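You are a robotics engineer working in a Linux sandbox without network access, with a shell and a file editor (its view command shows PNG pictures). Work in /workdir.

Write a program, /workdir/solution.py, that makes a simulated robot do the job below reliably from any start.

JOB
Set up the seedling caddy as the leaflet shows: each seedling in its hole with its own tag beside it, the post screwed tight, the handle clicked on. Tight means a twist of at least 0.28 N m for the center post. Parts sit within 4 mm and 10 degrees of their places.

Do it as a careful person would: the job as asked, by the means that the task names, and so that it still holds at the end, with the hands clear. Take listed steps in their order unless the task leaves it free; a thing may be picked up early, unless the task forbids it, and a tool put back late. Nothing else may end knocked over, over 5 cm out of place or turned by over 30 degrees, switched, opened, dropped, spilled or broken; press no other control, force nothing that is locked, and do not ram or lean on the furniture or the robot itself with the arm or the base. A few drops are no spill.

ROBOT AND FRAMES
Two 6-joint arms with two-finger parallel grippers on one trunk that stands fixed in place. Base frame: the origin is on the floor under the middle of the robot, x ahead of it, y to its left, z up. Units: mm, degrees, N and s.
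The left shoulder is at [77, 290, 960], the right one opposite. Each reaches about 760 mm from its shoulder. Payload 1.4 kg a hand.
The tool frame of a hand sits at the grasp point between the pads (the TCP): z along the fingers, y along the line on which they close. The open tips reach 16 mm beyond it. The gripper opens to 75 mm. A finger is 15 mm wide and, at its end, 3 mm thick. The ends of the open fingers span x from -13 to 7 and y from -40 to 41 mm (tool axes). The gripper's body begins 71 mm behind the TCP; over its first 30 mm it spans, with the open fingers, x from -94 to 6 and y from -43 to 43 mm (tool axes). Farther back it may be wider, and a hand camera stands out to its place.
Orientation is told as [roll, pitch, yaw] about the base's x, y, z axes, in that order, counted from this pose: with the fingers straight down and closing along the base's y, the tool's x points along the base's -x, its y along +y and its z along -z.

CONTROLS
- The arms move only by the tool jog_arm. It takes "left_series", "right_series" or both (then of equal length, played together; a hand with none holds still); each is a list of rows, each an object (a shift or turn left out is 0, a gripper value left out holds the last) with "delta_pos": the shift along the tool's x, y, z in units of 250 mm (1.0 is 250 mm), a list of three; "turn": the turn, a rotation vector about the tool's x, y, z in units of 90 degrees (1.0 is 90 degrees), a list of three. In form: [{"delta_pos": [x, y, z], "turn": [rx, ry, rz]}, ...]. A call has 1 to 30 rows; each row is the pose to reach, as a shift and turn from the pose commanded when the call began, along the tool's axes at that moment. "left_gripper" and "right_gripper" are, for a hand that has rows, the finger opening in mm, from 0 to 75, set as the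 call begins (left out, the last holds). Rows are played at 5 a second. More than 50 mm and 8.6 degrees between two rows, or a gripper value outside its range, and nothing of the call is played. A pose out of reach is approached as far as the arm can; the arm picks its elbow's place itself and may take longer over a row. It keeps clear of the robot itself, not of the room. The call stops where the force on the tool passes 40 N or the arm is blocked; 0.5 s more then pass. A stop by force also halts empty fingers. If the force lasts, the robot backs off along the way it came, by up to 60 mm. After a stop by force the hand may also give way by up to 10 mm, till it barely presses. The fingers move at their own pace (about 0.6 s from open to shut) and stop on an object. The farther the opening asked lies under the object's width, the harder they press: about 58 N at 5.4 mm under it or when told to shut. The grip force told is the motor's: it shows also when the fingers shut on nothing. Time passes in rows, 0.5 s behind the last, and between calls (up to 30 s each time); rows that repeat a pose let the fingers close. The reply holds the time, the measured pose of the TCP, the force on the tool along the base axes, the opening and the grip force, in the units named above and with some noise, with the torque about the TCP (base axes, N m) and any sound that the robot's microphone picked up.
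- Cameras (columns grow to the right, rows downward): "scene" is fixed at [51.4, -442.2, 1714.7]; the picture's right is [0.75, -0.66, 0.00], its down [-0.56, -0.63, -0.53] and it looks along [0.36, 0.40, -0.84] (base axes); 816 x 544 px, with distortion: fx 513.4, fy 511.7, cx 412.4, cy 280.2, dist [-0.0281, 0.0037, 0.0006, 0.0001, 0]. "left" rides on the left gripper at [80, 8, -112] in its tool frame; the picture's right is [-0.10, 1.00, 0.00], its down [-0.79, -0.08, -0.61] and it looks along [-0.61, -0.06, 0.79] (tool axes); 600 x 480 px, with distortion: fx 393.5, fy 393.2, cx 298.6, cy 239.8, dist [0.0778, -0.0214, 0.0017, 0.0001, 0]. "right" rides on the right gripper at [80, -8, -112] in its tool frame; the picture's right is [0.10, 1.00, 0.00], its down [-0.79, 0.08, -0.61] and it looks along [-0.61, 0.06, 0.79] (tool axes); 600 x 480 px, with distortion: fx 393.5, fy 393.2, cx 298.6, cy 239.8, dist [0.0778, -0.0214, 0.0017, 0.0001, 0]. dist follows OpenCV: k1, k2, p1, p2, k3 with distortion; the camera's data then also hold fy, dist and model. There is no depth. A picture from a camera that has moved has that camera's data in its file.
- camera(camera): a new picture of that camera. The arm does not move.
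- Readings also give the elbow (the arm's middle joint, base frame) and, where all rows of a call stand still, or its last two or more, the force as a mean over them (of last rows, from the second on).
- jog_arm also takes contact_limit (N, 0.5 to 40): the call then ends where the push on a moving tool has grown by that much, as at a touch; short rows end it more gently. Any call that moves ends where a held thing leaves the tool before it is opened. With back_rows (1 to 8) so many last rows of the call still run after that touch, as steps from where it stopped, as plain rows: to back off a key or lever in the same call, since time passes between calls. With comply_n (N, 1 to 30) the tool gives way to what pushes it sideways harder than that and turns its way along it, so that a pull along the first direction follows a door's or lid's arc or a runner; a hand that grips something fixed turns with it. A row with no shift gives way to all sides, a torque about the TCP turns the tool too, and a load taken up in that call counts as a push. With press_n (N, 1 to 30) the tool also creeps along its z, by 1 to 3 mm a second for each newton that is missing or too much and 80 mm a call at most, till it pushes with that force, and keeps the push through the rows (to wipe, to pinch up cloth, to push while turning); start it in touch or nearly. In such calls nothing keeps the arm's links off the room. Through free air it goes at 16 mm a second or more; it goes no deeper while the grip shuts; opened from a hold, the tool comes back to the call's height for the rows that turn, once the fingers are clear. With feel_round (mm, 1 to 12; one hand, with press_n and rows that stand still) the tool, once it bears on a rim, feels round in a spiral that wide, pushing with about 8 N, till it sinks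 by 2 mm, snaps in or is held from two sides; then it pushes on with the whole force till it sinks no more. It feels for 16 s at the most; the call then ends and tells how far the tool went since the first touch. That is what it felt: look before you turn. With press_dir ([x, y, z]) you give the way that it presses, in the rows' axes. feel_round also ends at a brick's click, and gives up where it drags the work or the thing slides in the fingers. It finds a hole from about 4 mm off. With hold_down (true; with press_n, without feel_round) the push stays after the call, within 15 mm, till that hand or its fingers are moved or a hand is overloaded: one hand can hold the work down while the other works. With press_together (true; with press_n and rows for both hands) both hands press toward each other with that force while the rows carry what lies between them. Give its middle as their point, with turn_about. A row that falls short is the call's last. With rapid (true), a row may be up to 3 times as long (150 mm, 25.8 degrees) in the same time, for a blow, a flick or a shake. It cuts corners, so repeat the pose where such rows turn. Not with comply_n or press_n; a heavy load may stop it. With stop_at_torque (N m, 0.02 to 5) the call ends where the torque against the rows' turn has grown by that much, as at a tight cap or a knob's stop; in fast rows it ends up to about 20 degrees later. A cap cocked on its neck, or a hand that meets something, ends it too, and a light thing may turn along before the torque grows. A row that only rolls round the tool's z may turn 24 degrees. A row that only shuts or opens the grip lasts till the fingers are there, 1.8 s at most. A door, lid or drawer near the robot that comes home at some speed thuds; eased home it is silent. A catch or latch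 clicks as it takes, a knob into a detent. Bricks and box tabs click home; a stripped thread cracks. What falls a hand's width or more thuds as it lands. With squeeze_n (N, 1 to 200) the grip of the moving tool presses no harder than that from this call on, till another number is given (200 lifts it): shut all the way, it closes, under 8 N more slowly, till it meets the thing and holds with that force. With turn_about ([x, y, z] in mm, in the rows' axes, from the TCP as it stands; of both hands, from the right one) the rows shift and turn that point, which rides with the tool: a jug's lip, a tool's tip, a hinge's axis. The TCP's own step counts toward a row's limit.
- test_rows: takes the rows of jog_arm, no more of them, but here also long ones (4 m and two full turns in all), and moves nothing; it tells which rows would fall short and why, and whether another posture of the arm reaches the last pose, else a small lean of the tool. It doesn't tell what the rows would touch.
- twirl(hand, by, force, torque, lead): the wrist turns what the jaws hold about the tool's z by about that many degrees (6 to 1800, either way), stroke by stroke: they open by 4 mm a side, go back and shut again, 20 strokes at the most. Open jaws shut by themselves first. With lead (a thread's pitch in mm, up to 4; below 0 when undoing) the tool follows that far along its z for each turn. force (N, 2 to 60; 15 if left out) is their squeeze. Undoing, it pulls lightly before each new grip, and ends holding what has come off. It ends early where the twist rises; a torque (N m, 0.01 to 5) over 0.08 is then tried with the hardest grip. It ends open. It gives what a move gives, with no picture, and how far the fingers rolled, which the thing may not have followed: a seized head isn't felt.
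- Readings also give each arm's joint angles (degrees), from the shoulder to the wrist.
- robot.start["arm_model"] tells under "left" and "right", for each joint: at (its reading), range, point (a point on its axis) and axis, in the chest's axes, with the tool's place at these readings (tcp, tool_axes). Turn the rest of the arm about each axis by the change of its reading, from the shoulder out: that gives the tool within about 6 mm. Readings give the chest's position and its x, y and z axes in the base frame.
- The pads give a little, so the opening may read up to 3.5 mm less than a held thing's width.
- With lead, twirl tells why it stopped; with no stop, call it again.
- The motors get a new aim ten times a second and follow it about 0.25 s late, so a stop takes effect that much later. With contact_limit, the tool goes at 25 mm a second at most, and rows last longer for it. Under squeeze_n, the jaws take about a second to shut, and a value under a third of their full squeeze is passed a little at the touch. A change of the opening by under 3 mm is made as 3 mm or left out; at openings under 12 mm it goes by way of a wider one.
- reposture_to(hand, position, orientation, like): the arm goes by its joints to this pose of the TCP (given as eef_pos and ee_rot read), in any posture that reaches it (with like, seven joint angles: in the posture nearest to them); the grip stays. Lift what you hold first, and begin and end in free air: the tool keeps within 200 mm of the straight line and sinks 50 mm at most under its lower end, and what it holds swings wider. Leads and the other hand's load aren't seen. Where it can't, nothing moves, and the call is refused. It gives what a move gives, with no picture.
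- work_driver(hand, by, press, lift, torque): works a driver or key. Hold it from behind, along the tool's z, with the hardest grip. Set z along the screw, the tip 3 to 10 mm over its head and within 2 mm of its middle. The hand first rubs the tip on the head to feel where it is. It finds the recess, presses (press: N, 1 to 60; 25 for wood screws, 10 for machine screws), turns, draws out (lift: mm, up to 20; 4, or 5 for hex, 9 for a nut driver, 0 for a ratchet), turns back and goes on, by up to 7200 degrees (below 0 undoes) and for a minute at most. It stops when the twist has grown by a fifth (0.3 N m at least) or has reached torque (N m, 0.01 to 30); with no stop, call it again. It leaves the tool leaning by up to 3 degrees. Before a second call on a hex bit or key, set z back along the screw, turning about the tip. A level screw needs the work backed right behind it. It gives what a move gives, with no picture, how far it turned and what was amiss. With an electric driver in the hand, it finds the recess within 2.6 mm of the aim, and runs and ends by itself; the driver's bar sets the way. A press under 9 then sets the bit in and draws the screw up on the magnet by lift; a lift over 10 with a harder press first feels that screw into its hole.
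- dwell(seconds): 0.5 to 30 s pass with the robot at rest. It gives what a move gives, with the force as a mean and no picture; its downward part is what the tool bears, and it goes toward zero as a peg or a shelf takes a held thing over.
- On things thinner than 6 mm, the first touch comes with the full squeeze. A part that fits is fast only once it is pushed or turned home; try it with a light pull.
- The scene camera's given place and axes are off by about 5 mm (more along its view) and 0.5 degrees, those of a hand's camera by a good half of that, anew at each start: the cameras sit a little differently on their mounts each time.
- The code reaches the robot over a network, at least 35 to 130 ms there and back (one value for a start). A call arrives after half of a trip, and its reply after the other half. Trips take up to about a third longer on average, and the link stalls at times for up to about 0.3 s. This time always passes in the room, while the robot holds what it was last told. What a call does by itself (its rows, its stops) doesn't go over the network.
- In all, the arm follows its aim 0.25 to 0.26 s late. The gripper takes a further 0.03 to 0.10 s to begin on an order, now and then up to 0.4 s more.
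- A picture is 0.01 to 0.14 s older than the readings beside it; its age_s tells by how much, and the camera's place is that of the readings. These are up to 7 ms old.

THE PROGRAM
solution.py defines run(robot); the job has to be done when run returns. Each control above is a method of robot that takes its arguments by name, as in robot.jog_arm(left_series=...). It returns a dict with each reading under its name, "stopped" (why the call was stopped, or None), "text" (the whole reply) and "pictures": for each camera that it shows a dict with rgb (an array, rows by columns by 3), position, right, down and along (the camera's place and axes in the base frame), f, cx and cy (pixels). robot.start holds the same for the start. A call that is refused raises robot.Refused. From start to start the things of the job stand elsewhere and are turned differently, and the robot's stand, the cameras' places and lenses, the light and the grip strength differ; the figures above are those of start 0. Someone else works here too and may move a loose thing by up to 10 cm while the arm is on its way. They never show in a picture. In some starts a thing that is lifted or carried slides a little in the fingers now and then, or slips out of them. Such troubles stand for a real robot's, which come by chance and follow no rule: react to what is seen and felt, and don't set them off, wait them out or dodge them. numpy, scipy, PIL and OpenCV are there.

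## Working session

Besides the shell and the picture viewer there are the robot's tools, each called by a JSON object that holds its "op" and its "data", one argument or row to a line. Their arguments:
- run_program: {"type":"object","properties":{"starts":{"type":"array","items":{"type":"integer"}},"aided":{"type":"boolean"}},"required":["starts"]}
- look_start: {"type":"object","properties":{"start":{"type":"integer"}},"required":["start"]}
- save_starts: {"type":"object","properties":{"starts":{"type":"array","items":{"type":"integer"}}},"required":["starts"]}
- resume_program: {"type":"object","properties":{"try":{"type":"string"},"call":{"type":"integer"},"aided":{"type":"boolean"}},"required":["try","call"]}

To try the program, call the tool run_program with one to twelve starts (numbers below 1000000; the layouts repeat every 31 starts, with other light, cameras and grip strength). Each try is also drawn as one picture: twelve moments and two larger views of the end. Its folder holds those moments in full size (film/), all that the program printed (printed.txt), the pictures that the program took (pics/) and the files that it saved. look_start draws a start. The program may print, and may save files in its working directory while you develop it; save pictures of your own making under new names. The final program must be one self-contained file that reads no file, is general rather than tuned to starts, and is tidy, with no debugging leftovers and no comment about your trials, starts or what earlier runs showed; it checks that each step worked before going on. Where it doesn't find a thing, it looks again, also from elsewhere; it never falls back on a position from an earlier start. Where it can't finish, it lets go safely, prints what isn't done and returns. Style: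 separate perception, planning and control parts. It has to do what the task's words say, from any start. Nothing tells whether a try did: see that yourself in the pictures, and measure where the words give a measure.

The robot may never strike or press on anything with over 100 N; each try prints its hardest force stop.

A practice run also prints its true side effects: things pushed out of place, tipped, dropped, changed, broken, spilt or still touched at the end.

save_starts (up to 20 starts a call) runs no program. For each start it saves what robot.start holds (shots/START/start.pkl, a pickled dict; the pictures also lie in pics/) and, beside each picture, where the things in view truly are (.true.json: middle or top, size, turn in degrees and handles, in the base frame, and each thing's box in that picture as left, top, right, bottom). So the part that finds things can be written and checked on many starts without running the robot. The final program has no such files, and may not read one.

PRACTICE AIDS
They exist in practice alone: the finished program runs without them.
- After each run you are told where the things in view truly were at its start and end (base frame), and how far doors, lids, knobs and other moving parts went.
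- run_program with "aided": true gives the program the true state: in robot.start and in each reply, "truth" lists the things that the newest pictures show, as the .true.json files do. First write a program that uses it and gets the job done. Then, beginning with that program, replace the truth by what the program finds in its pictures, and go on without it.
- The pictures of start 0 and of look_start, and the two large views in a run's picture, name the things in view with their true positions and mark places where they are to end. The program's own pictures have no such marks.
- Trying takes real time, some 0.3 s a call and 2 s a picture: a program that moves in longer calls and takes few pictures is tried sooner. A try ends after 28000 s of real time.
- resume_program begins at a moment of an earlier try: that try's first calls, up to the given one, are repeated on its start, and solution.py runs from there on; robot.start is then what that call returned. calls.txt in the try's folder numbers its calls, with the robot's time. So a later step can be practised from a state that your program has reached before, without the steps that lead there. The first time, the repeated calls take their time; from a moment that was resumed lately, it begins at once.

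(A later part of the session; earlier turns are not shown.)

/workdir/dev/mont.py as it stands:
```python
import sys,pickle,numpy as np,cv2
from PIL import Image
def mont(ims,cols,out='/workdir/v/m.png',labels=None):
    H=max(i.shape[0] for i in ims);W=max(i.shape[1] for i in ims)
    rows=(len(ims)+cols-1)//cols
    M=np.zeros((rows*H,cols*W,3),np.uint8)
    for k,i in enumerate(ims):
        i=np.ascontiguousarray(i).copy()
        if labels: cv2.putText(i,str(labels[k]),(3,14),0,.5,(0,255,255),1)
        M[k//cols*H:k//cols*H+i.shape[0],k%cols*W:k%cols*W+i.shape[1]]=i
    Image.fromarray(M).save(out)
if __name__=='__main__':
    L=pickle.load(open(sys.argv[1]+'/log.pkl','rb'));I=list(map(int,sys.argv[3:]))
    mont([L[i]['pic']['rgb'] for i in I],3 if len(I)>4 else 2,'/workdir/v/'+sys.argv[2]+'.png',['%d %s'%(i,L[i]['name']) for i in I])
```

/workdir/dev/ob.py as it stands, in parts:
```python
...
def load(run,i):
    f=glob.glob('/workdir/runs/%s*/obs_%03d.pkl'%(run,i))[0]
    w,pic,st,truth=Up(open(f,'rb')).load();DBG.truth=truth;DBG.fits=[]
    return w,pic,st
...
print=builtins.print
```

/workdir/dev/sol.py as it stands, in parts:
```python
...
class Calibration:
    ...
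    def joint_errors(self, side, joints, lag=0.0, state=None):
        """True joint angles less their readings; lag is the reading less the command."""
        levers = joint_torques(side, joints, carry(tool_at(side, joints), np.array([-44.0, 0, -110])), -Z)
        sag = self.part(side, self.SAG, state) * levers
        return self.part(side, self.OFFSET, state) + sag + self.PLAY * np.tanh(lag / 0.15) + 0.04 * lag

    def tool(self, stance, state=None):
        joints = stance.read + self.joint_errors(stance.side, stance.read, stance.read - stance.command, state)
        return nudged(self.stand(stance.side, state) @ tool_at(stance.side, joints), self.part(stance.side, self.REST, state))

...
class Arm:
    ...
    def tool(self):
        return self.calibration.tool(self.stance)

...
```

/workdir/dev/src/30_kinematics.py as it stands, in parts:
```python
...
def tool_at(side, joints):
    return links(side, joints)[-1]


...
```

```bash
cd /workdir/dev; cat src/50_planning.py; cat lg.sh ov.py ob.py ed.py
```

```text
# ---------------------------------------------------------------------------------------------------
# Planning: where to look from, how to grasp, and which way to go
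# ---------------------------------------------------------------------------------------------------

STANDOFF = 50.0
LIFT = 35.0
NEVER = np.inf


class Obstacles:
    """Placed solids, for clearance tests."""

    def __init__(self, placed):
        self.planes, bounds = [], []
        for solid, frame in placed:
            normals, corners = solid.planes[:, :3] @ frame[:3, :3].T, carry(frame, solid.corners)
            self.planes.append((normals.T, solid.planes[:, 3] - normals @ frame[:3, 3] + 3 * solid.soft))
            bounds.append((corners.min(0), corners.max(0)))
        self.low, self.high = np.moveaxis(np.array(bounds), 1, 0)

    def clearance(self, frames, skin, enough=15.0):
        """For each pose of a skin of points, its distance from the nearest solid, up to what is enough."""
        points = carry(frames.reshape(-1, 4, 4), skin)
        least = np.full(len(points), enough)
        near = np.all((points.min(1)[:, None] < self.high + enough) & (points.max(1)[:, None] > self.low - enough), -1)
        for index in np.flatnonzero(near.any(0)):
            chosen = np.flatnonzero(near[:, index])
            close = np.all((points[chosen] > self.low[index] - enough) & (points[chosen] < self.high[index] + enough), -1)
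            rows, columns = np.nonzero(close)
            normals, offsets = self.planes[index]
            np.minimum.at(least, chosen[rows], (points[chosen[rows], columns] @ normals + offsets).max(1))
        return least.reshape(frames.shape[:-2])


def lines(frames, ways, distances):
    """Each pose shifted along its way by each of the distances."""
    return pose(np.asarray(ways)[..., None, :] * np.asarray(distances, float)[:, None]) @ frames[..., None, :, :]


def shortfall(values, least, ample):
    """A cost of 1 at the least value that will do, falling to 0 at an ample one."""
    return np.where(values < least, NEVER, (np.clip(ample - values, 0, None) / (ample - least)) ** 2)


def cheapest(bounds, extra_cost):
    """The index and cost of the best choice, where extra costs are slow to get and never negative."""
    best = (None, NEVER)
    for index in np.argsort(bounds):
        if bounds[index] >= best[1]:
            break
        best = min(best, (index, bounds[index] + extra_cost(index)), key=lambda pair: pair[1])
    return best


def subdivided(side, corners, shift, angle):
    """Joint angles along straight lines through the corners, in steps of the tool no longer than given."""
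    steps = [corners[:1]]
    for start, end in zip(corners, corners[1:]):
        tools = tool_at(side, np.linspace(start, end, 13))
        changes = change_between(tools[:-1], tools[1:])
        count = int(np.ceil(12 * max(length(changes[:, :3]).max() / shift, length(changes[:, 3:]).max() / angle)))
        steps.append(np.linspace(start, end, count + 1)[1:])
    return np.vstack(steps)


def likeliest_spot(misses, leeway):
    """Where a hole most likely lies, after pecks that missed it at these offsets from where it was seen."""
    spots = np.column_stack(grid(np.linspace(-4, 4, 33), np.linspace(-4, 4, 33), [0])) * leeway
    chances = (1 + (length(spots) / (2 * leeway)) ** 2) ** -2
    for miss in misses:
        chances *= 1 - 0.9 * np.exp(-(length((spots - miss)[:, :2]) / leeway) ** 2)
    return spots[chances.argmax()]


def off_centre(side, tools, point):
    """How far a point lies toward the border of the picture, which is at 1."""
    seen = carry(inverse(tools @ camera_mount(side)), point)
    across, down = np.degrees(np.arctan2(seen[..., 0], seen[..., 2])), np.degrees(np.arctan2(seen[..., 1], seen[..., 2]))
    return np.maximum(np.abs(across) / 35, np.abs(down + 6) / 24)


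@dataclass(eq=False)
class Berth:
    """A place for a thing: its equally good poses in the caddy's frame, and the lift at which it comes free there."""
    shape: Shape
    poses: np.ndarray
    depth: float = 0.0
    kind: str = None

    @classmethod
    def upright(cls, shape, place, depth, kind=None):
        return cls(shape, pose(place, rot(Z, np.arange(0, 360, shape.period or 15.0))), depth, kind)

    @property
    def name(self):
        return f"{self.kind} {self.shape.name}" if self.kind else self.shape.name

    def miss(self, caddy, frame):
        """How far a pose is from the berth: across and in height (mm), and in angle."""
        changes = change_between(self.poses, inverse(caddy) @ frame)
        angle = length(changes[:, 3:]).min() if self.shape.period else angle_between(caddy[:3, 2], frame[:3, 2])
        return length(changes[0, :2]), abs(changes[0, 2]), angle

    def holds(self, caddy, thing):
        return not thing.held and thing.kind == self.kind and np.all(np.less(self.miss(caddy, thing.frame), (5, 3, 7)))


POST_SEAT, THREAD, SNAP = PLATE_SEAT + HUB_TOP, 5.5, 1.5
PLATE_BERTH = Berth.upright(PLATE, PLATE_SEAT * Z, STUD_TIP - PLATE_SEAT + 4)
CUP_BERTHS = [Berth.upright(CUP, (*at, TRAY_FLOOR), PLATE_SEAT - TRAY_FLOOR, kind) for at, kind in LEAFLET.items()]
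TAG_BERTHS = [Berth.upright(TAG, (*at, PLATE_SEAT), SOCKET_TOP, kind) for at, kind in SOCKETS.items()]
POST_LOOSE, POST_BERTH = (Berth.upright(POST, (POST_SEAT + rise) * Z, STUD_TIP - POST_SEAT - rise) for rise in (THREAD, 0))
HANDLE_LOOSE, HANDLE_BERTH = (Berth.upright(HANDLE, (POST_SEAT + POST_SHOULDER + rise) * Z, POST_TOP - POST_SHOULDER - rise)
                              for rise in (SNAP, 0))
HANDLE_ANY_WAY = Berth(HANDLE, HANDLE_LOOSE.poses[0] @ pose(axes=rot(Z, np.arange(0, 360, 10.0))), HANDLE_LOOSE.depth)


@dataclass
class Transfer:
    """One carry: the arm, the tool in the thing's frame, where it ends, and the open hand's way at each end."""
    side: int
    grasp: np.ndarray
    berth: Berth
    goal: np.ndarray
    way_in: np.ndarray
    way_out: np.ndarray
    opening: float
    cost: float


class Station:
    """Rates the tool poses at which one arm takes a thing up or sets it down."""
    WAYS = np.array([0.0, 0.5, 1.0])
    GRAZE = 9.0

    def __init__(self, planner, side, thing, opening):
        self.planner, self.side, self.shape = planner, side, thing.shape
        self.obstacles = Obstacles([(solid, shifted(frame, -self.GRAZE * Z) if solid in BENCH.solids[:2] else frame)
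                                    for solid, frame in planner.world.solids(without=[thing])])
        self.open_hand = hand_skin(side, opening)
        self.extremes = self.open_hand[ConvexHull(self.open_hand).vertices]
        self.least_gap = -5 if thing.held else 1
        self.known = {}

    def bound(self, frames, grasps):
        """For each pose of the thing and each grasp, the cost that follows from the floor and the arm's posture."""
        tools = frames[..., None, :, :] @ grasps
        floors = carry(frames, self.shape.corners)[..., 2].min(-1, keepdims=True)
        costs = (angle_between(tools[..., :3, 2], -Z) / 50) ** 2
        heights = tools[..., 2, :3] @ self.extremes.T + tools[..., 2, 3:] - np.minimum(floors, BOARD_TOP)[..., None]
        costs += 2 * shortfall((heights + 9 * (self.extremes[:, 2] > 0)).min(-1), 6, 12)
        usable = costs < NEVER
        costs[usable] += 3 * shortfall(self.planner.room(self.side, lines(tools[usable], Z, (0, LIFT))).min(-1), 3, 20)
        return costs

    def rate(self, frame, grasp):
        """The cost of how tight it is there, and the best way for the open hand to come or go."""
        tool = frame @ grasp
        key = np.round(tool[:3] * (30, 30, 30, 1)).astype(int).tobytes()
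            self.known[key] = self.examine(frame, tool)

    def examine(self, frame, tool):
        if self.obstacles.clearance(tool, self.open_hand, 2.0) < 1.5:
            return NEVER, Z
        ways = unit(np.outer(self.WAYS, Z) - np.outer(1 - self.WAYS, tool[:3, 2]))
        stops = lines(tool, ways, (0, 8, 18, 32, STANDOFF))
        gaps = self.obstacles.clearance(stops, self.open_hand, 12.0)
        own = Obstacles([(solid, frame) for solid in self.shape.solids]).clearance(stops, self.open_hand, 4.0)
        costs = 4 * shortfall(gaps.min(1), 1.5, 9) + shortfall(gaps[:, -1], 4, 12) + shortfall(own.min(1), self.least_gap, 4)
        costs += shortfall(self.planner.room(self.side, stops).min(1), 2, 8)
        costs += 2 * np.clip(off_centre(self.side, stops[:, -1], carry(frame, self.shape.centre)) - 0.5, 0, 1) ** 2
        rise = self.obstacles.clearance(lines(tool, Z, (15, LIFT)), hand_skin(self.side, self.shape.width), 8.0)
        return costs.min() + 2 * shortfall(rise.min(), 1.5, 8), ways[costs.argmin()]


class Errand:
    """Plans how one thing gets to a berth: in one carry, or with stopovers at which it is grasped anew.

    A makeshift errand also considers the spare grasps, and opens the fingers less.
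    """
    REGRASP, MOST_CARRIES = 3.0, 3

    def __init__(self, planner, thing, berth, holder, makeshift=False):
        shape = thing.shape
        self.world, self.thing, self.berth = planner.world, thing, berth
        self.opening = shape.width + 9 if makeshift else shape.opening
        self.stations = [Station(planner, side, thing, self.opening) for side in SIDES.values()]
        present = [inverse(thing.in_tool)[None]] if thing.held else []
        self.grasps = np.vstack([*present, shape.grasps, *(shape.spare_grasps if makeshift else ())])
        self.holds = list(itertools.product(self.stations, self.grasps))
        self.holder = holder

    def plan(self):
        """The first carry, with the cost of the whole errand; None if there is no way."""
        direct = self.search([], NEVER)
        if self.thing.settled or direct and direct.cost < self.REGRASP + 2:
            return direct
        return self.search(self.stopovers(), direct.cost if direct else NEVER) or direct

    def search(self, stopovers, limit):
        """Takes the cheapest chain by the bounds and looks at it closely, till one bears the close look."""
        ends = [(None, None)] + [(berth, goal) for berth in (self.berth, *stopovers) for goal in berth.poses]
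        frames = np.array([self.thing.frame] + [self.world.caddy @ goal for _, goal in ends[1:]])
        costs = np.hstack([station.bound(frames, self.grasps) for station in self.stations])
        ways = {}
        if self.thing.held:
            present = 0 if self.holder == self.stations[0].side else len(self.grasps)
            costs[0] = np.where(np.arange(len(self.holds)) == present, 0, NEVER)
            ways[0, present] = Z
        while True:
            cost, chain = self.cheapest_chain(costs)
            if cost >= limit:
                return None
            if all(link in ways for link in chain):
                (station, grasp), end = self.holds[chain[0][1]], ends[chain[1][0]]
                return Transfer(station.side, grasp, *end, ways[chain[0]], ways[chain[1]], self.opening, cost)
            for place, hold in set(chain) - set(ways):
                station, grasp = self.holds[hold]
                extra, ways[place, hold] = station.rate(frames[place], grasp)
                costs[place, hold] += extra

    def cheapest_chain(self, costs):
        """The cost and the pairs of place and hold, from row 0 of the table to one of the berth's rows."""
        first_stop = 1 + len(self.berth.poses)
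        waiting = np.where(np.arange(len(costs)) < first_stop, 0.0, NEVER)
        waiting[0], stages = NEVER, []
        for _ in range(self.MOST_CARRIES if first_stop < len(costs) else 1):
            open_rows = np.flatnonzero(waiting < NEVER)
            totals = costs[open_rows] + waiting[open_rows, None]
            onward = costs + totals.min(0)
            stages.append((onward.argmin(1), open_rows[totals.argmin(0)]))
            waiting[first_stop:] = onward[first_stop:].min(1) + self.REGRASP
        place, chain = 0, []
        for holds, places in reversed(stages):
            if not 0 < place < first_stop:
                chain += [(place, holds[place]), (places[holds[place]], holds[place])]
                place = chain[-1][0]
        return onward[0].min(), chain

    def stopovers(self):
        """Free holes and sockets, and free places on the board."""
        shape, bench, caddy = self.thing.shape, self.world.bench, self.world.caddy
        obstacles = self.stations[0].obstacles
        free = [Berth(shape, other.poses[::1 if shape.period else 6], other.depth) for other in CUP_BERTHS + TAG_BERTHS
                if other.shape is shape and other is not self.berth
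                and all(other.miss(caddy, thing.frame)[0] > 30 or thing.held for thing in self.world.all(shape))]
        free += [HANDLE_ANY_WAY] * (shape is HANDLE)
        x, y = grid(np.arange(-150, 91, 60), np.arange(-360, 361, 60))
        places = np.column_stack([x, y, 0 * x])
        spots, standing = carry(bench, places)[:, None, :2], obstacles.high[:, 2] > BOARD_TOP + 2
        gaps = length(spots - np.clip(spots, obstacles.low[standing, :2], obstacles.high[standing, :2])).min(1)
        places = places[(gaps > shape.radius + 15) & (x > shape.radius - 195)]
        return free + [Berth(shape, inverse(caddy) @ bench @ shifted(shape.resting(rest.tilt, np.arange(0, 360, 30.0)), place))
                       for place in places[::1 + len(places) // 14] for rest in shape.rests if rest.steady]


class Planner:
    MARGIN = 22.0
    RAISING = np.array([0, -1, 0, 1, 0, 0])
    SIGHT = rot(Y, -24) @ Z
    SWEEP_STEP, SWEEP_STEPS = 6.0, 27

    def __init__(self, world):
        self.world, self.calibration = world, world.calibration

    def room(self, side, tools):
        return room_left(self.calibration.readings_for(side, tools))

    def tools(self, side, joints):
        return self.calibration.tool(Stance(side, joints, joints, 0))

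    def park(self, side):
        return joints_for(side, pose((258, 473 * side, 1000), hand_axes(40 * side, 10)))

    def route(self, side, start, end, skin, without=()):
        """Corners of a clear way between two sets of joint readings, raised as little as will do."""
        obstacles = Obstacles(self.world.solids(without))
        at_ends = obstacles.clearance(self.tools(side, np.array([start, end])), skin, self.MARGIN)
        best = (-NEVER, None)
        for rises in sorted(itertools.product((0, 4, 9, 15, 23, 33), repeat=2), key=sum):
            raised = np.array([start, end]) + np.outer(rises, self.RAISING)
            corners = np.array([start, *np.clip(raised, np.minimum(raised, LOWEST + 3), np.maximum([start, end], HIGHEST - 3)), end])
            tools = self.tools(side, subdivided(side, corners, 14, 4))
            run = np.concatenate([[0], np.cumsum(length(np.diff(tools[:, :3, 3], axis=0)))])
            needed = np.minimum(self.MARGIN, np.minimum(at_ends[0] + run / 4, at_ends[1] + (run[-1] - run) / 4) - 2)
            gaps = obstacles.clearance(tools, skin, self.MARGIN)
            if np.all(gaps >= needed):
                return corners
            best = max(best, ((gaps - np.minimum(needed, 8)).min(), corners), key=lambda pair: pair[0])
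        if best[0] < 0:
            raise Trouble("the hand has no clear way")
        return best[1]

    def lookout(self, side, target, distance, earlier, floor, without, toward):
        """A tool pose from which the camera sees a point, unlike the earlier camera places; None if there is none."""
        def dislike(sights):
            repeats = sum(shortfall(angle_between(sights, eye - target), -1, 35) for eye in earlier)
            return 2 * repeats + (angle_between(sights, toward) / 35) ** 2

        return self.best_view(side, target + 12 * np.array([X, -X, Y, -Y, Z]), [distance], floor, without, dislike)

    def side_view(self, side, thing, mouth):
        """A tool pose from which the free arm sees a held thing's foot, across the line of sight of the holding arm."""
        own_sight = unit(self.calibration.camera(self.world.bystander)[:3, 3] - mouth)

        def dislike(sights):
            costs = 4 * (unit(sights) @ own_sight) ** 2 + ((length(sights) - 200) / 130) ** 2
            costs += ((angle_between(sights, Z) - 55) / 15) ** 2
            face_on = np.abs(unit(sights) @ thing.frame[:3, 0])
            return costs + (shortfall(face_on, EDGE_ON + 0.05, 0.4) + 6 * face_on ** 2 if thing.shape.thin else 0)

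        foot = mouth + np.vstack([np.outer(np.arange(2, 40, 6), Z), 5 * X + 2 * Z, -5 * X + 2 * Z])
        return self.best_view(side, foot, np.arange(230, 441, 30), BOARD_TOP, [thing], dislike)

    def best_view(self, side, points, distances, floor, without, dislike):
        """The tool pose with a free view of the points whose line from them to the camera is least disliked."""
        azimuths, tilts, distances = grid(np.arange(-180, 180, 15), np.arange(-30, 61, 7.5), distances)
        axes = hand_axes(azimuths, tilts)
        sights = -distances[:, None] * (axes @ self.SIGHT)
        eyes = points.mean(0) + sights
        tools = pose(eyes - axes @ camera_mount(side)[:3, 3], axes)
        costs = 2 * shortfall(self.room(side, tools), 4, 25) + dislike(sights) + np.where(tools[:, 2, 3] < floor, NEVER, 0)
        placed, obstacles, skin = self.world.solids(without), Obstacles(self.world.solids()), hand_skin(side, 75)

        def hindrance(index):
            hidden = blocked(eyes[index], points, placed).mean()
            return 3 * hidden + shortfall(obstacles.clearance(tools[index], skin, 35.0), 20, 35)

        index, cost = cheapest(costs, hindrance)
        return tools[index] if cost < NEVER else None

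    def escape(self, side, tool, skin, without):
        """The tool pose to which a hand gets away most freely."""
        ways = unit(np.outer(Station.WAYS, Z) - np.outer(1 - Station.WAYS, tool[:3, 2]))
        stops = lines(tool, ways, (10, 25, STANDOFF))
        merits = Obstacles(self.world.solids(without)).clearance(stops, skin, 8.0).sum(1) + Station.WAYS
        return stops[np.argmax(merits + 5 * np.minimum(self.room(side, stops).min(1) - 2, 0)), -1]

    def free_shift(self, shift):
        """As much of a shift of the caddy as the things round it allow."""
        base, shares = self.world.base, np.linspace(0, 1, 11)
        outline = crease(rounded(98, 122, 12, 3 - PLATE_SEAT), 8)[:, :3]
        skin = np.vstack([outline + rise * Z for rise in (0, 13, 26)])
        gaps = Obstacles(self.world.solids(self.world.riders())).clearance(lines(base.frame, shift, shares), skin, 2.5)
        return shift * shares[np.cumprod(gaps >= min(gaps[0], 2.0)).sum() - 1]

    def sweep(self, post):
        """The arm and the longest clockwise run of tool poses round an upright post's origin."""
        choices = []
        for side, tilt in itertools.product(SIDES.values(), range(0, 51, 10)):
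            station = Station(self, side, post, POST.opening)
            grasps = grips(hand_axes(np.arange(720, 0, -self.SWEEP_STEP), tilt), POST_GRIP * Z, 6)
            tools = shifted(grasps, post.frame[:3, 3])
            free = self.room(side, tools) > 8
            free[free] = station.obstacles.clearance(tools[free], station.open_hand, 8.0) > 5 if free.any() else False
            run = max(np.split(grasps, np.flatnonzero(~free)), key=len)[1:]
            spare = max(0, len(run) - self.SWEEP_STEPS)
            choices.append((len(run) - spare - tilt / 8, side, run[spare // 2:][:self.SWEEP_STEPS]))
        _, side, run = max(choices, key=lambda choice: choice[0])
        if len(run) < 6:
            raise Trouble("no hand can turn the post")
        return side, run

    def push(self, point, without):
        """The arm and the tool pose with which the shut fingers best push down on a point."""
        azimuths, tilts = grid(np.arange(0, 360, 10), np.arange(0, 61, 5))
        axes = hand_axes(azimuths, tilts)
        tools = grips(axes, point - np.minimum(tilts / 5, 6)[:, None] * axes[:, :, 0], 0)
        obstacles, choices = Obstacles(self.world.solids(without)), []
        for side in SIDES.values():
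            costs = (tilts / 40) ** 2
            costs += 2 * shortfall(self.room(side, lines(tools, Z, (0, LIFT))).min(1), 3, 20)
            skin = hand_skin(side, 0)
            index, cost = cheapest(costs, lambda index: shortfall(obstacles.clearance(tools[index], skin, 20.0), 8, 20))
            choices.append((cost, side, index))
        cost, side, index = min(choices, key=lambda choice: choice[0])
        if cost == NEVER:
            raise Trouble("no hand can push there")
        return side, tools[index]
#!/bin/sh
# lg.sh RUN_START FIRSTSTEP [LASTSTEP] [pics]
f=$(ls /workdir/runs/$1*/log.txt 2>/dev/null || ls /workdir/runs/$1*/printed.txt)
awk -v a=$2 -v b=${3:-$2} '/^STEP/{p=($2>=a&&$2<=b)} p' $f | grep -v "^MARK" | { if [ -z "$4" ]; then grep -v "^ pic"; else cat; fi; } | sed 's/  */ /g' | uniq -c | sed 's/^ *1 //' | cut -c1-170
import sys,cv2
from mont import mont
d=sys.argv[1];I=list(map(int,sys.argv[2:]))
import glob
d=glob.glob('/workdir/runs/%s*'%d)[0]
ims=[cv2.imread('%s/ov_%03d.jpg'%(d,i))[...,::-1] for i in I]
if len(I)>1: ims=[cv2.resize(i,None,fx=.62 if len(I)<=4 else .45,fy=.62 if len(I)<=4 else .45,interpolation=cv2.INTER_AREA) for i in ims]
mont(ims,1 if len(I)==1 else 2 if len(I)<=4 else 3,labels=I)
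import glob,sys
exec(open('/workdir/dev/sol.py').read()+open('/workdir/dev/dbg.py').read().replace('Observer.observe=observe',''))
from mont import mont
def load(run,i):
    f=glob.glob('/workdir/runs/%s*/obs_%03d.pkl'%(run,i))[0]
    w,pic,st,truth=Up(open(f,'rb')).load();DBG.truth=truth;DBG.fits=[]
    return w,pic,st
def replay(run,i):
    w,pic,st=load(run,i);v=View(pic);o=Observer(w,v,st);o.observe();return w,v,o
def base_img(v):
    im=np.clip(v.rgb,0,255).astype(np.uint8).copy();im[~v.free]//=2;im[~v.free,2]+=40;return im
def zoomfit(v,P,N,colour,size=700,z=None,reach=4,gain=1):
    u=v.pixels(P);lo=np.maximum(u.min(0)-12,0).astype(int);hi=np.minimum(u.max(0)+12,v.size).astype(int)
    z=z or min(8,size/max(hi-lo))
    im=cv2.resize(np.clip(v.rgb*gain,0,255).astype(np.uint8)[lo[1]:hi[1],lo[0]:hi[0]],None,fx=z,fy=z,interpolation=cv2.INTER_CUBIC)
    o,f=nearest_edges(v,u,N,np.full(len(u),float(reach)),colour)
    for a,n,oo,ff in zip(u,N,o,f):
        c=tuple(np.round((a-lo+.5)*z-.5).astype(int).tolist())
        cv2.circle(im,c,2,(0,255,255) if ff and abs(oo)<1.2 else (255,0,255) if ff else (255,0,0),-1)
        if ff: cv2.line(im,c,tuple(np.round((a+n*oo-lo+.5)*z-.5).astype(int).tolist()),(255,255,255),1)
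    return im
def zoom(w,v,t,**k): return zoomfit(v,*edges_of(v,t.shape,t.frame,w.solids([t])),**k)
print=builtins.print
def sub(f,a,b):
    import glob
    f=glob.glob('/workdir/dev/src/%s*'%f)[0]
    s=open(f).read();assert s.count(a)==1,(f,a,s.count(a));open(f,'w').write(s.replace(a,b))
def between(f,a,b,new):
    import glob
    f=glob.glob('/workdir/dev/src/%s*'%f)[0]
    s=open(f).read();assert s.count(a)==1,(f,a,s.count(a));i=s.index(a);j=s.index(b,i+1) if b else len(s);open(f,'w').write(s[:i]+new+s[j:])
```

```bash
cd /workdir/dev; ./lg.sh 034_start117 3 9 pics | cut -c1-200 | head -90
```

```text
STEP 3 set a mustard seedling t=313 real 301
 pic 64 c168 R 0.2s 16 SeSe | se:9/18 
PLAN t=327 mustard seedling R cost 5.6 tilt 40>40 az 18>16 [-43. -80. 4.] STOPOVER
 before mustard seedling seen [ 104.06 -301.76 -0.51] yaw 3.8 tilt 0.2 true [ 103. -302. 45.] yaw -101.0 tilt 0 err [ 1.18 0.34 -1.51]
 pic 65 c174 R 0.7s 16 SeSe | se:106/149 se:111/149 se:8/21 se:9/22 
 width 43.7 4.2 [ 0.07 -0.69 1.99 1.01 0.87 -0.4 ]
 held mustard seedling seen [ 102.04 -302.54 25.52] yaw 3.6 tilt 2.1 true [ 99. -302. 71.] yaw -101.0 tilt 2 err [ 3.94 0.81 -1.51]
 pic 66 c176 R 0.6s 16 SePlSe | pl:264/275 se:109/148 se:111/149 
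 peck [0. 0.] [ 0.08 -1.69 -9.07] [0.1, -0.3, 1.2]
 down [ 1.94 0.38 -0.39] [0.4, 0.8, 1.2]
 pic 67 c184 R 0.2s 16 SePlSeTa | pl:296/325 
 after mustard seedling seen [-82.53 -80.54 4.11] yaw 1.6 tilt 0.2 true [-83. -81. 49.] yaw -104.0 tilt 0 err [ 0.49 0.58 -0.89]
 pic 68 c186 R 0.3s 16 SePlSeSeSeSeSe | pl:116/119 
PLAN t=364 mustard seedling R cost 4.7 tilt 30>30 az 52>46 [-43. 0. 4.] STOPOVER
 before mustard seedling seen [ -41.18 -398.96 0.17] yaw 8.0 tilt 0.3 true [ -42. -398. 45.] yaw 36.0 tilt 0 err [ 0.6 -0.86 -0.83]
 pic 69 c192 R 0.7s 16 PlSeSeSe | pl:87/89 se:88/129 se:91/130 
 width 44.6 3.8 [-1.27 0.18 -0.95 0.13 0.19 0.68]
 held mustard seedling seen [ -44.07 -398.54 33.83] yaw 7.5 tilt 0.4 true [ -45. -397. 78.] yaw 36.0 tilt 0 err [ 1.17 -1.41 -0.18]
 pic 70 c194 R 0.8s 16 PlSeSe | pl:187/196 po:21/46 po:23/47 se:31/47 se:97/141 se:100/142 
 peck [0. 0.] [-0.87 0.91 -6.01] [-0.2, -0.2, 0.6]
 down [-0.09 1.1 0.94] [-2.9, -1.1, 2.0]
 pic 71 c205 R 0.3s 16 PlSeSeHa | pl:191/206 po:29/49 po:29/51 se:65/103 
 after mustard seedling seen [-85.98 1.25 3.83] yaw 1.8 tilt 0.1 true [-87. 1. 49.] yaw 30.0 tilt 0 err [ 1.09 0.18 -1.17]
 pic 72 c210 L 0.5s 16 SePlSeSeSeTa | pl:249/256 ta:39/58 ta:38/57 
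PLAN t=419 mustard seedling L cost 0.7 tilt 20>20 az -28>-44 [43. 80. 4.] 
 before mustard seedling seen [-86.14 1.46 3.78] yaw 1.9 tilt 0.4 true [-87. 1. 49.] yaw 30.0 tilt 0 err [ 1.04 0.22 -1.22]
 pic 73 c216 L 0.7s 16 PlSeSeSeTa | pl:192/192 se:92/127 se:93/127 ta:17/28 
 width 43.7 3.7 [-3.37 0.58 0.95 -0.78 -3.47 -0.24]
 held mustard seedling seen [-85.88 2.65 36.66] yaw 2.4 tilt 2.3 true [-89. 3. 82.] yaw 30.0 tilt 2 err [ 1.36 0.05 -1.37]
 pic 74 c218 L 1.3s 16 SeSe | pl:16/149 pl:21/157 se:6/72 se:14/48 se:12/38 se:97/129 se:99/129 se:16/35 se:11/23 DOUBT plate,collard seedling
Trouble: the caddy is not where it was
 ! 221 stopped in row 8 (left hand): the arm was blocked; the commanded pose is now the measured one {}
Trouble: the left arm stopped: stopped in row 8 (left hand): the arm was blocked; the commanded pose is now the measured one
 pic 75 c225 L 0.9s 16 PlSeSeTa | pl:230/230 se:43/76 se:38/76 se:101/129 se:106/129 se:23/39 se:26/39 
 pic 76 c227 L 1.4s 16 SeSe | pl:10/150 pl:21/158 se:10/65 se:16/59 se:88/128 se:88/128 se:8/24 se:14/22 DOUBT plate,collard seedling
Trouble: the caddy is not where it was
 ! 230 stopped in row 9 (left hand): the arm was blocked; the commanded pose is now the measured one {}
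Trouble: the left arm stopped: stopped in row 9 (left hand): the arm was blocked; the commanded pose is now the measured one
 pic 77 c234 L 2.0s 16 SePlSeSeTaSe | pl:242/243 se:28/76 se:39/77 se:66/123 se:83/104 se:25/39 DOUBT mustard seedling
 pic 78 c236 L 1.8s 16 PlSeSeSeTaTaTaTaTa | pl:289/307 se:10/17 se:78/100 se:83/100 se:18/30 se:20/30 DOUBT mustard seedling
 pic 79 c238 L 0.9s 16 PlSeSe | pl:213/216 se:5/13 se:73/91 DOUBT mustard seedling
 pic 80 c240 L 1.3s 16 SePlSe | pl:224/228 se:4/26 se:4/20 se:61/82 se:63/83 DOUBT mustard seedling
 pic 81 c242 L 0.2s 16 SeSeSeSe | se:83/101 DOUBT mustard seedling
 pic 82 c244 L 0.8s 16 SeSeSeTaTaTaTaTaSe | se:85/112 se:86/110 DOUBT mustard seedling
 pic 83 c246 L 0.7s 16 SeSeSeSe | se:75/102 se:77/102 DOUBT mustard seedling
 pic 84 c248 L 0.7s 16 SeSeSeTaTaTaTaTaSe | se:90/115 se:88/115 DOUBT mustard seedling
 pic 85 c250 L 0.9s 16 SeSeSeSe | se:75/98 se:77/99 DOUBT mustard seedling
 pic 86 c252 L 0.8s 16 SeSeSeTaTaTaTaTaSe | se:88/113 se:88/113 DOUBT mustard seedling
 pic 87 c254 L 0.8s 16 SeSeSeTaTaTaTaSe | se:85/111 se:89/112 DOUBT mustard seedling
 pic 88 c256 L 1.1s 16 SeSeSe | se:18/65 se:16/49 se:9/19 se:90/115 se:92/116 se:10/44 se:15/47 DOUBT mustard seedling,kohlrabi seedling
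 pic 89 c258 L 1.0s 16 SeSeSe | se:14/26 se:11/30 se:88/111 se:88/111 se:5/30 se:16/32 DOUBT mustard seedling,kohlrabi seedling
 pic 90 c260 L 1.2s 16 Se | se:12/58 se:23/53 se:9/42 se:9/41 se:2/23 se:79/102 se:78/102 se:14/60 se:13/51 DOUBT collard seedling,collard seedling,mustard seedling,kohlr
 pic 91 c262 L 0.4s 16 SeSeSeSeSe | se:15/57 se:31/50 se:28/41 se:27/42 se:75/91 se:43/62 se:43/63 DOUBT mustard seedling
 pic 92 c264 L 0.4s 16 SeSeSeSeSe | se:18/58 se:12/47 se:8/23 se:87/100 DOUBT mustard seedling
 pic 93 c266 L 0.5s 16 SeSeSeSeSe | se:18/68 se:14/43 se:12/39 se:26/42 se:78/94 DOUBT mustard seedling
 pic 94 c268 L 0.4s 16 SeSeSeSeSe | se:27/43 se:27/43 se:81/94 DOUBT mustard seedling
 pic 95 c270 L 0.4s 16 SeSeSeSeSe | se:17/77 se:27/44 se:28/45 se:90/107 DOUBT mustard seedling
 pic 96 c272 L 1.1s 16 SeSeSeSe | se:21/77 se:12/23 se:15/45 se:29/45 se:88/111 se:91/112 se:2/17 DOUBT mustard seedling
 pic 97 c274 L 0.9s 16 Se | se:22/59 se:30/70 se:15/51 se:21/57 se:3/22 se:8/23 se:93/111 se:6/27 se:7/28 DOUBT collard seedling,collard seedling,mustard seedling,kohlrab
 pic 98 c276 L 1.2s 16 SeSe | se:15/58 se:20/59 se:11/45 se:12/45 se:10/24 se:15/32 se:93/112 se:2/26 se:4/25 DOUBT collard seedling,mustard seedling,kohlrabi seedling
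 pic 99 c278 L 0.7s 16 SeSe | se:4/27 se:5/29 se:8/23 se:13/29 se:94/112 se:2/16 DOUBT collard seedling,mustard seedling,kohlrabi seedling
 pic 100 c280 L 1.2s 16 SeSe | se:1/16 se:9/25 se:13/30 se:87/112 se:87/112 se:7/25 DOUBT collard seedling,mustard seedling,kohlrabi seedling,kohlrabi seedling
 pic 101 c282 L 1.1s 16 SeSe | se:1/17 se:7/22 se:11/28 se:82/112 se:82/113 se:5/30 DOUBT collard seedling,mustard seedling,kohlrabi seedling,kohlrabi seedling
Trouble: row 7 steps farther than a row can; nothing moved
 pic 102 c286 L 0.5s 16 SeSeTaTaTaSeSe | se:24/74 se:92/112 se:29/45 se:30/44 se:14/76 DOUBT mustard seedling,kohlrabi seedling
 pic 103 c288 L 1.4s 16 PlSe | pl:237/238 se:13/51 se:23/47 se:59/79 se:62/81 DOUBT mustard seedling,kohlrabi seedling
 pic 104 c290 L 1.9s 16 PlSeSeTaTaTaSeSe | pl:291/307 se:6/49 se:23/49 se:75/99 se:76/99 DOUBT mustard seedling,kohlrabi seedling
 pic 105 c292 L 1.0s 16 PlSeSe | pl:160/167 se:2/17 se:74/98 se:75/98 DOUBT mustard seedling,kohlrabi seedling
 pic 106 c294 L 0.7s 16 SeSeTaSeSe | se:95/113 se:27/43 se:26/42 DOUBT mustard seedling,kohlrabi seedling
 pic 107 c296 L 0.3s 16 SeSeTaTaTaSeSe | se:92/114 DOUBT mustard seedling,kohlrabi seedling
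 pic 108 c298 L 0.8s 16 SeSeTaSeSe | se:9/17 se:96/113 se:32/47 DOUBT mustard seedling,kohlrabi seedling
 pic 109 c300 L 0.9s 16 SeSeTaTaTaTaSeSe | se:91/114 se:91/113 DOUBT mustard seedling,kohlrabi seedling
 pic 110 c302 L 0.5s 16 SeSeSeSe | se:91/113 se:40/59 se:38/58 DOUBT mustard seedling,kohlrabi seedling
 pic 111 c304 L 0.3s 16 SeSeTaTaTaSeSe | se:98/114 DOUBT mustard seedling,kohlrabi seedling
 pic 112 c306 L 0.4s 16 SeSeTaTaTaTaSeSe | se:97/114 DOUBT mustard seedling,kohlrabi seedling
 pic 113 c308 L 0.7s 16 SeSeSeSe | se:12/25 se:17/38 se:94/113 se:23/34 se:16/30 DOUBT mustard seedling,kohlrabi seedling
 pic 114 c310 L 0.8s 16 PlSeSeTaTaTaTaSe | pl:66/67 se:82/100 se:21/35 se:22/36 DOUBT mustard seedling,kohlrabi seedling
 pic 115 c312 L 1.4s 16 PlSeTaTaTaTaTa | pl:146/167 se:15/77 se:41/77 se:90/113 se:88/114 DOUBT mustard seedling,kohlrabi seedling
 pic 116 c314 L 1.9s 16 PlSeSeTaTaTaTaTaSe | pl:219/225 se:76/109 se:74/109 DOUBT mustard seedling,kohlrabi seedling
 pic 117 c316 L 0.9s 16 PlSeSeTaSeSe | pl:181/188 se:9/22 se:14/26 se:8/14 se:88/110 DOUBT mustard seedling,kohlrabi seedling
 pic 118 c318 L 1.0s 16 PlSeSeSe | pl:55/59 se:7/16 se:87/112 se:86/111 DOUBT mustard seedling,kohlrabi seedling
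 pic 119 c320 L 1.1s 16 PlSeSe | pl:96/99 se:84/110 se:82/113 DOUBT mustard seedling,kohlrabi seedling
 pic 120 c322 L 1.4s 16 PlSeSeSe | pl:224/228 se:10/24 se:8/25 se:78/109 se:90/110 DOUBT kohlrabi seedling
 pic 121 c324 L 1.4s 16 PoPlSeTaSeSeSe | pl:139/145 se:84/110 se:86/110 se:12/69 DOUBT kohlrabi seedling
 pic 122 c326 L 1.3s 16 PoPlSeHa | pl:279/297 se:82/108 se:94/111 DOUBT kohlrabi seedling
 pic 123 c328 L 1.1s 16 PlSe | pl:138/141 se:78/107 se:87/111 DOUBT kohlrabi seedling
 pic 124 c330 L 0.6s 16 PlSeSe | pl:85/98 se:95/113 DOUBT kohlrabi seedling
 pic 125 c332 L 0.7s 16 Se | se:89/112 se:89/112 DOUBT kohlrabi seedling
 pic 126 c334 L 0.6s 16 Se | se:86/113 se:88/113 DOUBT kohlrabi seedling
 pic 127 c336 L 1.1s 16 PoPlSeHa | pl:71/79 se:80/110 se:81/110 DOUBT kohlrabi seedling
```

```bash
cd /workdir/dev; python3 ov.py 034_start117 73 74 75 76
```

```text
(no output)
```

View /workdir/dev/v/m.png

```text
The path /workdir/dev/v/m.png does not exist. Please provide a valid path.
```

```bash
cd /workdir/dev; cat mont.py; ls /workdir/v
```

```text
import sys,pickle,numpy as np,cv2
from PIL import Image
def mont(ims,cols,out='/workdir/v/m.png',labels=None):
    H=max(i.shape[0] for i in ims);W=max(i.shape[1] for i in ims)
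    rows=(len(ims)+cols-1)//cols
    M=np.zeros((rows*H,cols*W,3),np.uint8)
    for k,i in enumerate(ims):
        i=np.ascontiguousarray(i).copy()
        if labels: cv2.putText(i,str(labels[k]),(3,14),0,.5,(0,255,255),1)
        M[k//cols*H:k//cols*H+i.shape[0],k%cols*W:k%cols*W+i.shape[1]]=i
    Image.fromarray(M).save(out)
if __name__=='__main__':
    L=pickle.load(open(sys.argv[1]+'/log.pkl','rb'));I=list(map(int,sys.argv[3:]))
    mont([L[i]['pic']['rgb'] for i in I],3 if len(I)>4 else 2,'/workdir/v/'+sys.argv[2]+'.png',['%d %s'%(i,L[i]['name']) for i in I])
a.png
b.png
c.png
d.png
l.png
m.png
m2.png
```

View /workdir/v/m.png

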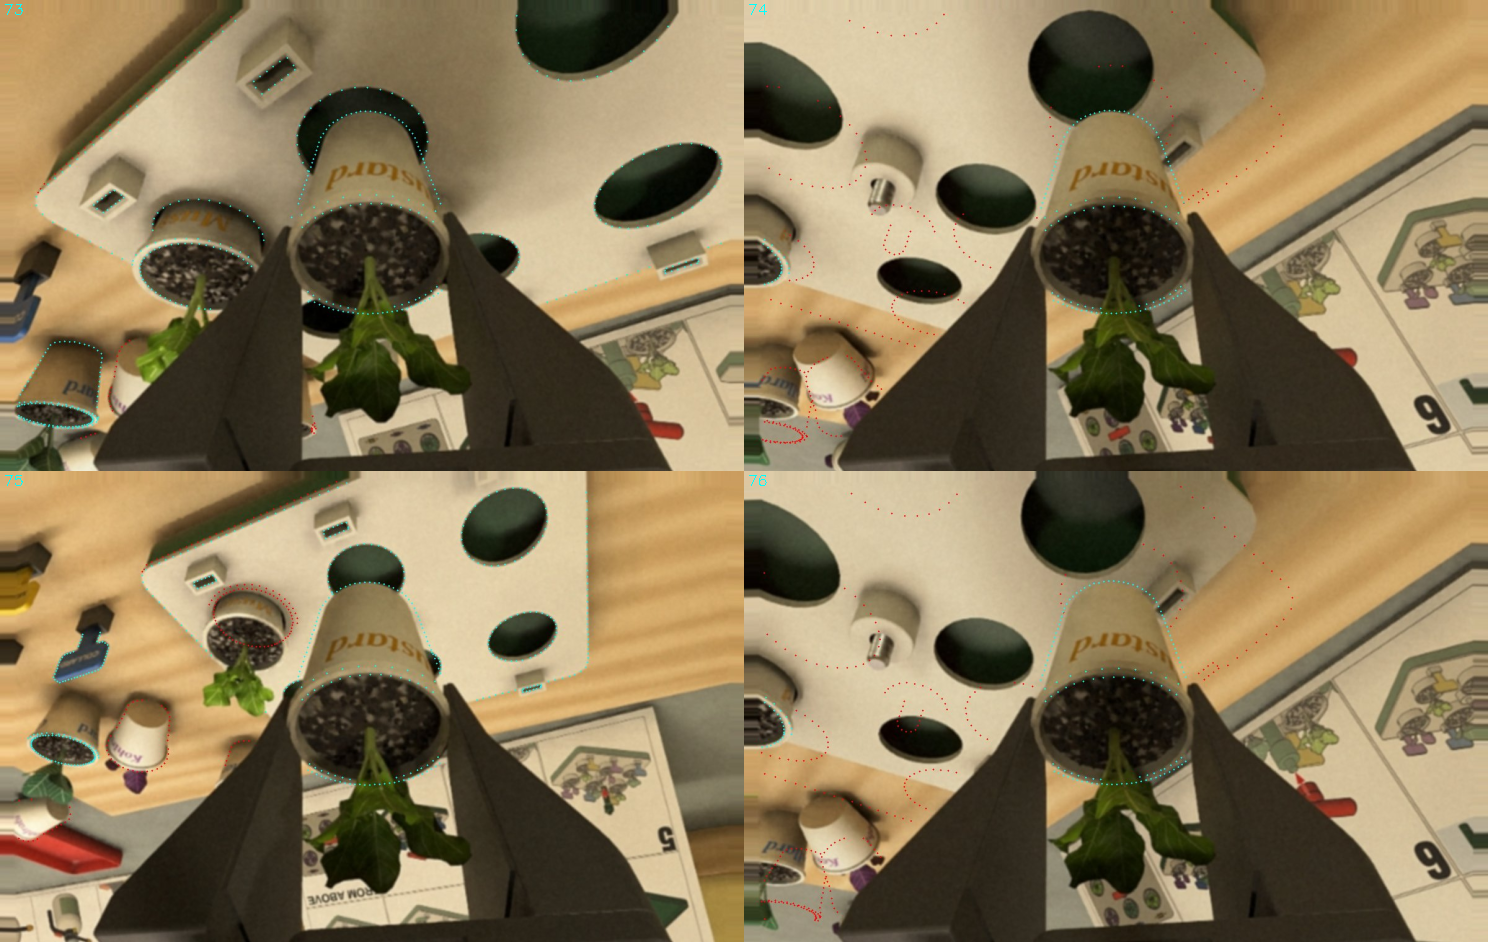

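```bash
cd /workdir/dev; cat src/30_kinematics.py; sed -n '214,232p' ../runs/034_start117/calls.txt | cut -c1-200; cat > t33.py <<'E'
from ob import *
for i in (72,73,74,75,76):
    w,pic,st=load('034_start117',i)
    print(i,'read',st.read,'cmd',st.command,'err',w.calibration.joint_errors(st.side,st.read),np.array(pic['position']),pic.get('age_s'))
    print('   tool',w.calibration.tool(st)[:3,3], tool_at(st.side,st.read)[:3,3])
E
python3 t33.py
```

```text
# ---------------------------------------------------------------------------------------------------
# Kinematics: six joints an arm; side is 1 for the left arm and -1 for the right
# ---------------------------------------------------------------------------------------------------

SIDES = {"left": 1, "right": -1}
LOWEST = np.array([-148, -88, 26, -88, 2, -118.0])
HIGHEST = np.array([173, 118, 175, 88, 178, 118.0])
UPPER_ARM, FOREARM, WRIST_DROP = 264.0, np.array([245.0, 0, 60.0]), 74.0
WRIST_TO_TOOL = np.array([-44, 0, -166.3])


def shoulder(side):
    return np.array([60.0, 300.0 * side, 960.0])


def links(side, joints):
    """The frames of the six links and of the tool."""
    q = np.moveaxis(np.asarray(joints, float), -1, 0)
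    steps = [pose(shoulder(side), rot(Z, -side * q[0])), pose(20 * X, rot(Y, q[1])),
             pose(UPPER_ARM * Z, rot(Y, q[2] - 90)), pose(FOREARM, rot(Y, q[3] - 90)),
             pose(-WRIST_DROP * Z, rot(X, side * (q[4] - 90))), pose(axes=rot(Z, side * q[5])),
             pose(WRIST_TO_TOOL, FINGERS_DOWN)]
    return list(itertools.accumulate(steps, np.matmul))


def tool_at(side, joints):
    return links(side, joints)[-1]


def arm_solids(side, joints, tool, opening):
    """Envelopes of an arm's limbs and hand, each with its pose."""
    fingers = [padded(corners, 1.5) for solid in FINGER for corners in on_both_fingers(solid.corners, opening)]
    hand = [*fingers, *PALM, Solid(CAMERA_SKIN + camera_mount(side)[:3, 3])]
    limbs = [padded([0 * Z, end], 50) for end in (UPPER_ARM * Z, FOREARM, -WRIST_DROP * Z)]
    return [(solid, tool) for solid in hand] + list(zip(limbs, links(side, joints)[1:]))


def joints_for(side, frames):
    """Joint angles for tool poses. A pose out of reach gives a straight elbow, which is out of range."""
    wrist = carry(frames, WRIST_TO_TOOL) - shoulder(side)
    swing = heading(wrist)
    local = rot(Z, -swing) @ frames[..., :3, :3] @ FINGERS_DOWN
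    pitch = np.arctan2(local[..., 0, 2], local[..., 2, 2])
    sway = np.degrees(np.arcsin(np.clip(-local[..., 1, 2], -1, 1)))
    roll = np.degrees(np.arctan2(local[..., 1, 0], local[..., 1, 1]))
    out = length(wrist[..., :2]) - 20 + WRIST_DROP * np.sin(pitch)
    up = wrist[..., 2] + WRIST_DROP * np.cos(pitch)
    span, fore = np.maximum(np.hypot(out, up), 1), length(FOREARM)
    bend = np.arccos(np.clip((span ** 2 - UPPER_ARM ** 2 - fore ** 2) / (2 * UPPER_ARM * fore), -1, 1))
    lift = np.degrees(np.arctan2(out, up) - np.arctan2(fore * np.sin(bend), UPPER_ARM + fore * np.cos(bend)))
    elbow = np.degrees(bend + np.arctan2(FOREARM[2], FOREARM[0]))
    return np.stack([-side * swing, lift, elbow, np.degrees(pitch) + 180 - lift - elbow, 90 + side * sway,
                     side * roll], -1)


def span_of(elbow):
    """The distance from the shoulder to the forearm's end."""
    return length(UPPER_ARM * Z + rot(Y, elbow - 90) @ FOREARM)


def room_left(joints):
    """Degrees to the nearest end of a joint's range, or mm to the stretched arm if that is less."""
    in_range = np.minimum(joints - LOWEST, HIGHEST - joints).min(-1)
    return np.minimum(in_range, span_of(LOWEST[2]) - span_of(joints[..., 2]))


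def joint_axes(side, joints):
    """Each joint's axis and a point on it."""
    frames = np.stack(links(side, joints)[:6], -3)
    local = np.array([-side * Z, Y, Y, Y, side * X, side * Z])
    return np.einsum("...jab,jb->...ja", frames[..., :3, :3], local), frames[..., :3, 3]


def joint_torques(side, joints, point, force, torque=np.zeros(3)):
    """The joint torques (N m) that amount to a force at a point and a torque."""
    axes, pivots = joint_axes(side, joints)
    return np.sum(axes * (np.cross(np.asarray(point)[..., None, :] - pivots, force) / 1000 + torque), -1)
214 428.4 s jog_arm
215 430.5 s jog_arm
216 430.6 s camera
217 434.1 s jog_arm
218 434.2 s camera
219 436.5 s jog_arm
220 439.1 s jog_arm
221 441.7 s jog_arm
222 442.5 s jog_arm
223 445.0 s jog_arm
224 446.4 s jog_arm
225 446.4 s camera
226 449.8 s jog_arm
227 449.9 s camera
228 452.5 s jog_arm
229 454.0 s jog_arm
230 456.9 s jog_arm
231 457.6 s jog_arm
232 460.2 s jog_arm
72 read [26.74 38.66 82.21 42.07 88.26 -3.12] cmd [26.88 39.39 82.28 41.46 88.9  -2.7 ] err [ 0.78  0.9  -0.76 -2.15  0.39  1.88] [374.8 156.  932.2] 0.04
   tool [478.71  85.74 852.21] [464.65  93.13 849.3 ]
73 read [26.77 43.61 77.12 43.29 89.03 -2.82] cmd [26.98 42.34 76.39 43.64 89.26 -2.57] err [ 0.76  0.92 -0.88 -2.05  0.39  1.87] [387.5 149.5 919.5] 0.017
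   tool [491.23  81.24 836.04] [476.87  88.95 834.4 ]
74 read [ 14.06  66.13  31.31  71.86  80.87 -29.69] cmd [ 14.12  65.79  32.51  70.65  80.48 -30.12] err [ 0.76  1.   -0.89 -2.09  0.44  1.87] [497.2 251.1 938.8] 0.023
   tool [576.82 163.11 851.37] [562.69 169.04 850.07]
75 read [29.55 19.76 89.47 52.73 94.85 12.4 ] cmd [29.67 19.7  90.67 51.13 95.44 12.82] err [ 0.76  0.82 -0.89 -2.02  0.35  1.87] [ 300.   147.7 1022.6] 0.036
   tool [418.45 101.75 946.39] [405.03 109.72 942.46]
76 read [ 14.43  67.48  28.43  74.55  81.36 -30.58] cmd [ 14.25  65.48  29.63  72.95  80.47 -31.18] err [ 0.76  1.   -0.88 -2.11  0.44  1.87] [496.9 250.5 941.8] 0.043
   tool [572.88 161.16 851.3 ] [559.44 168.53 850.88]
```

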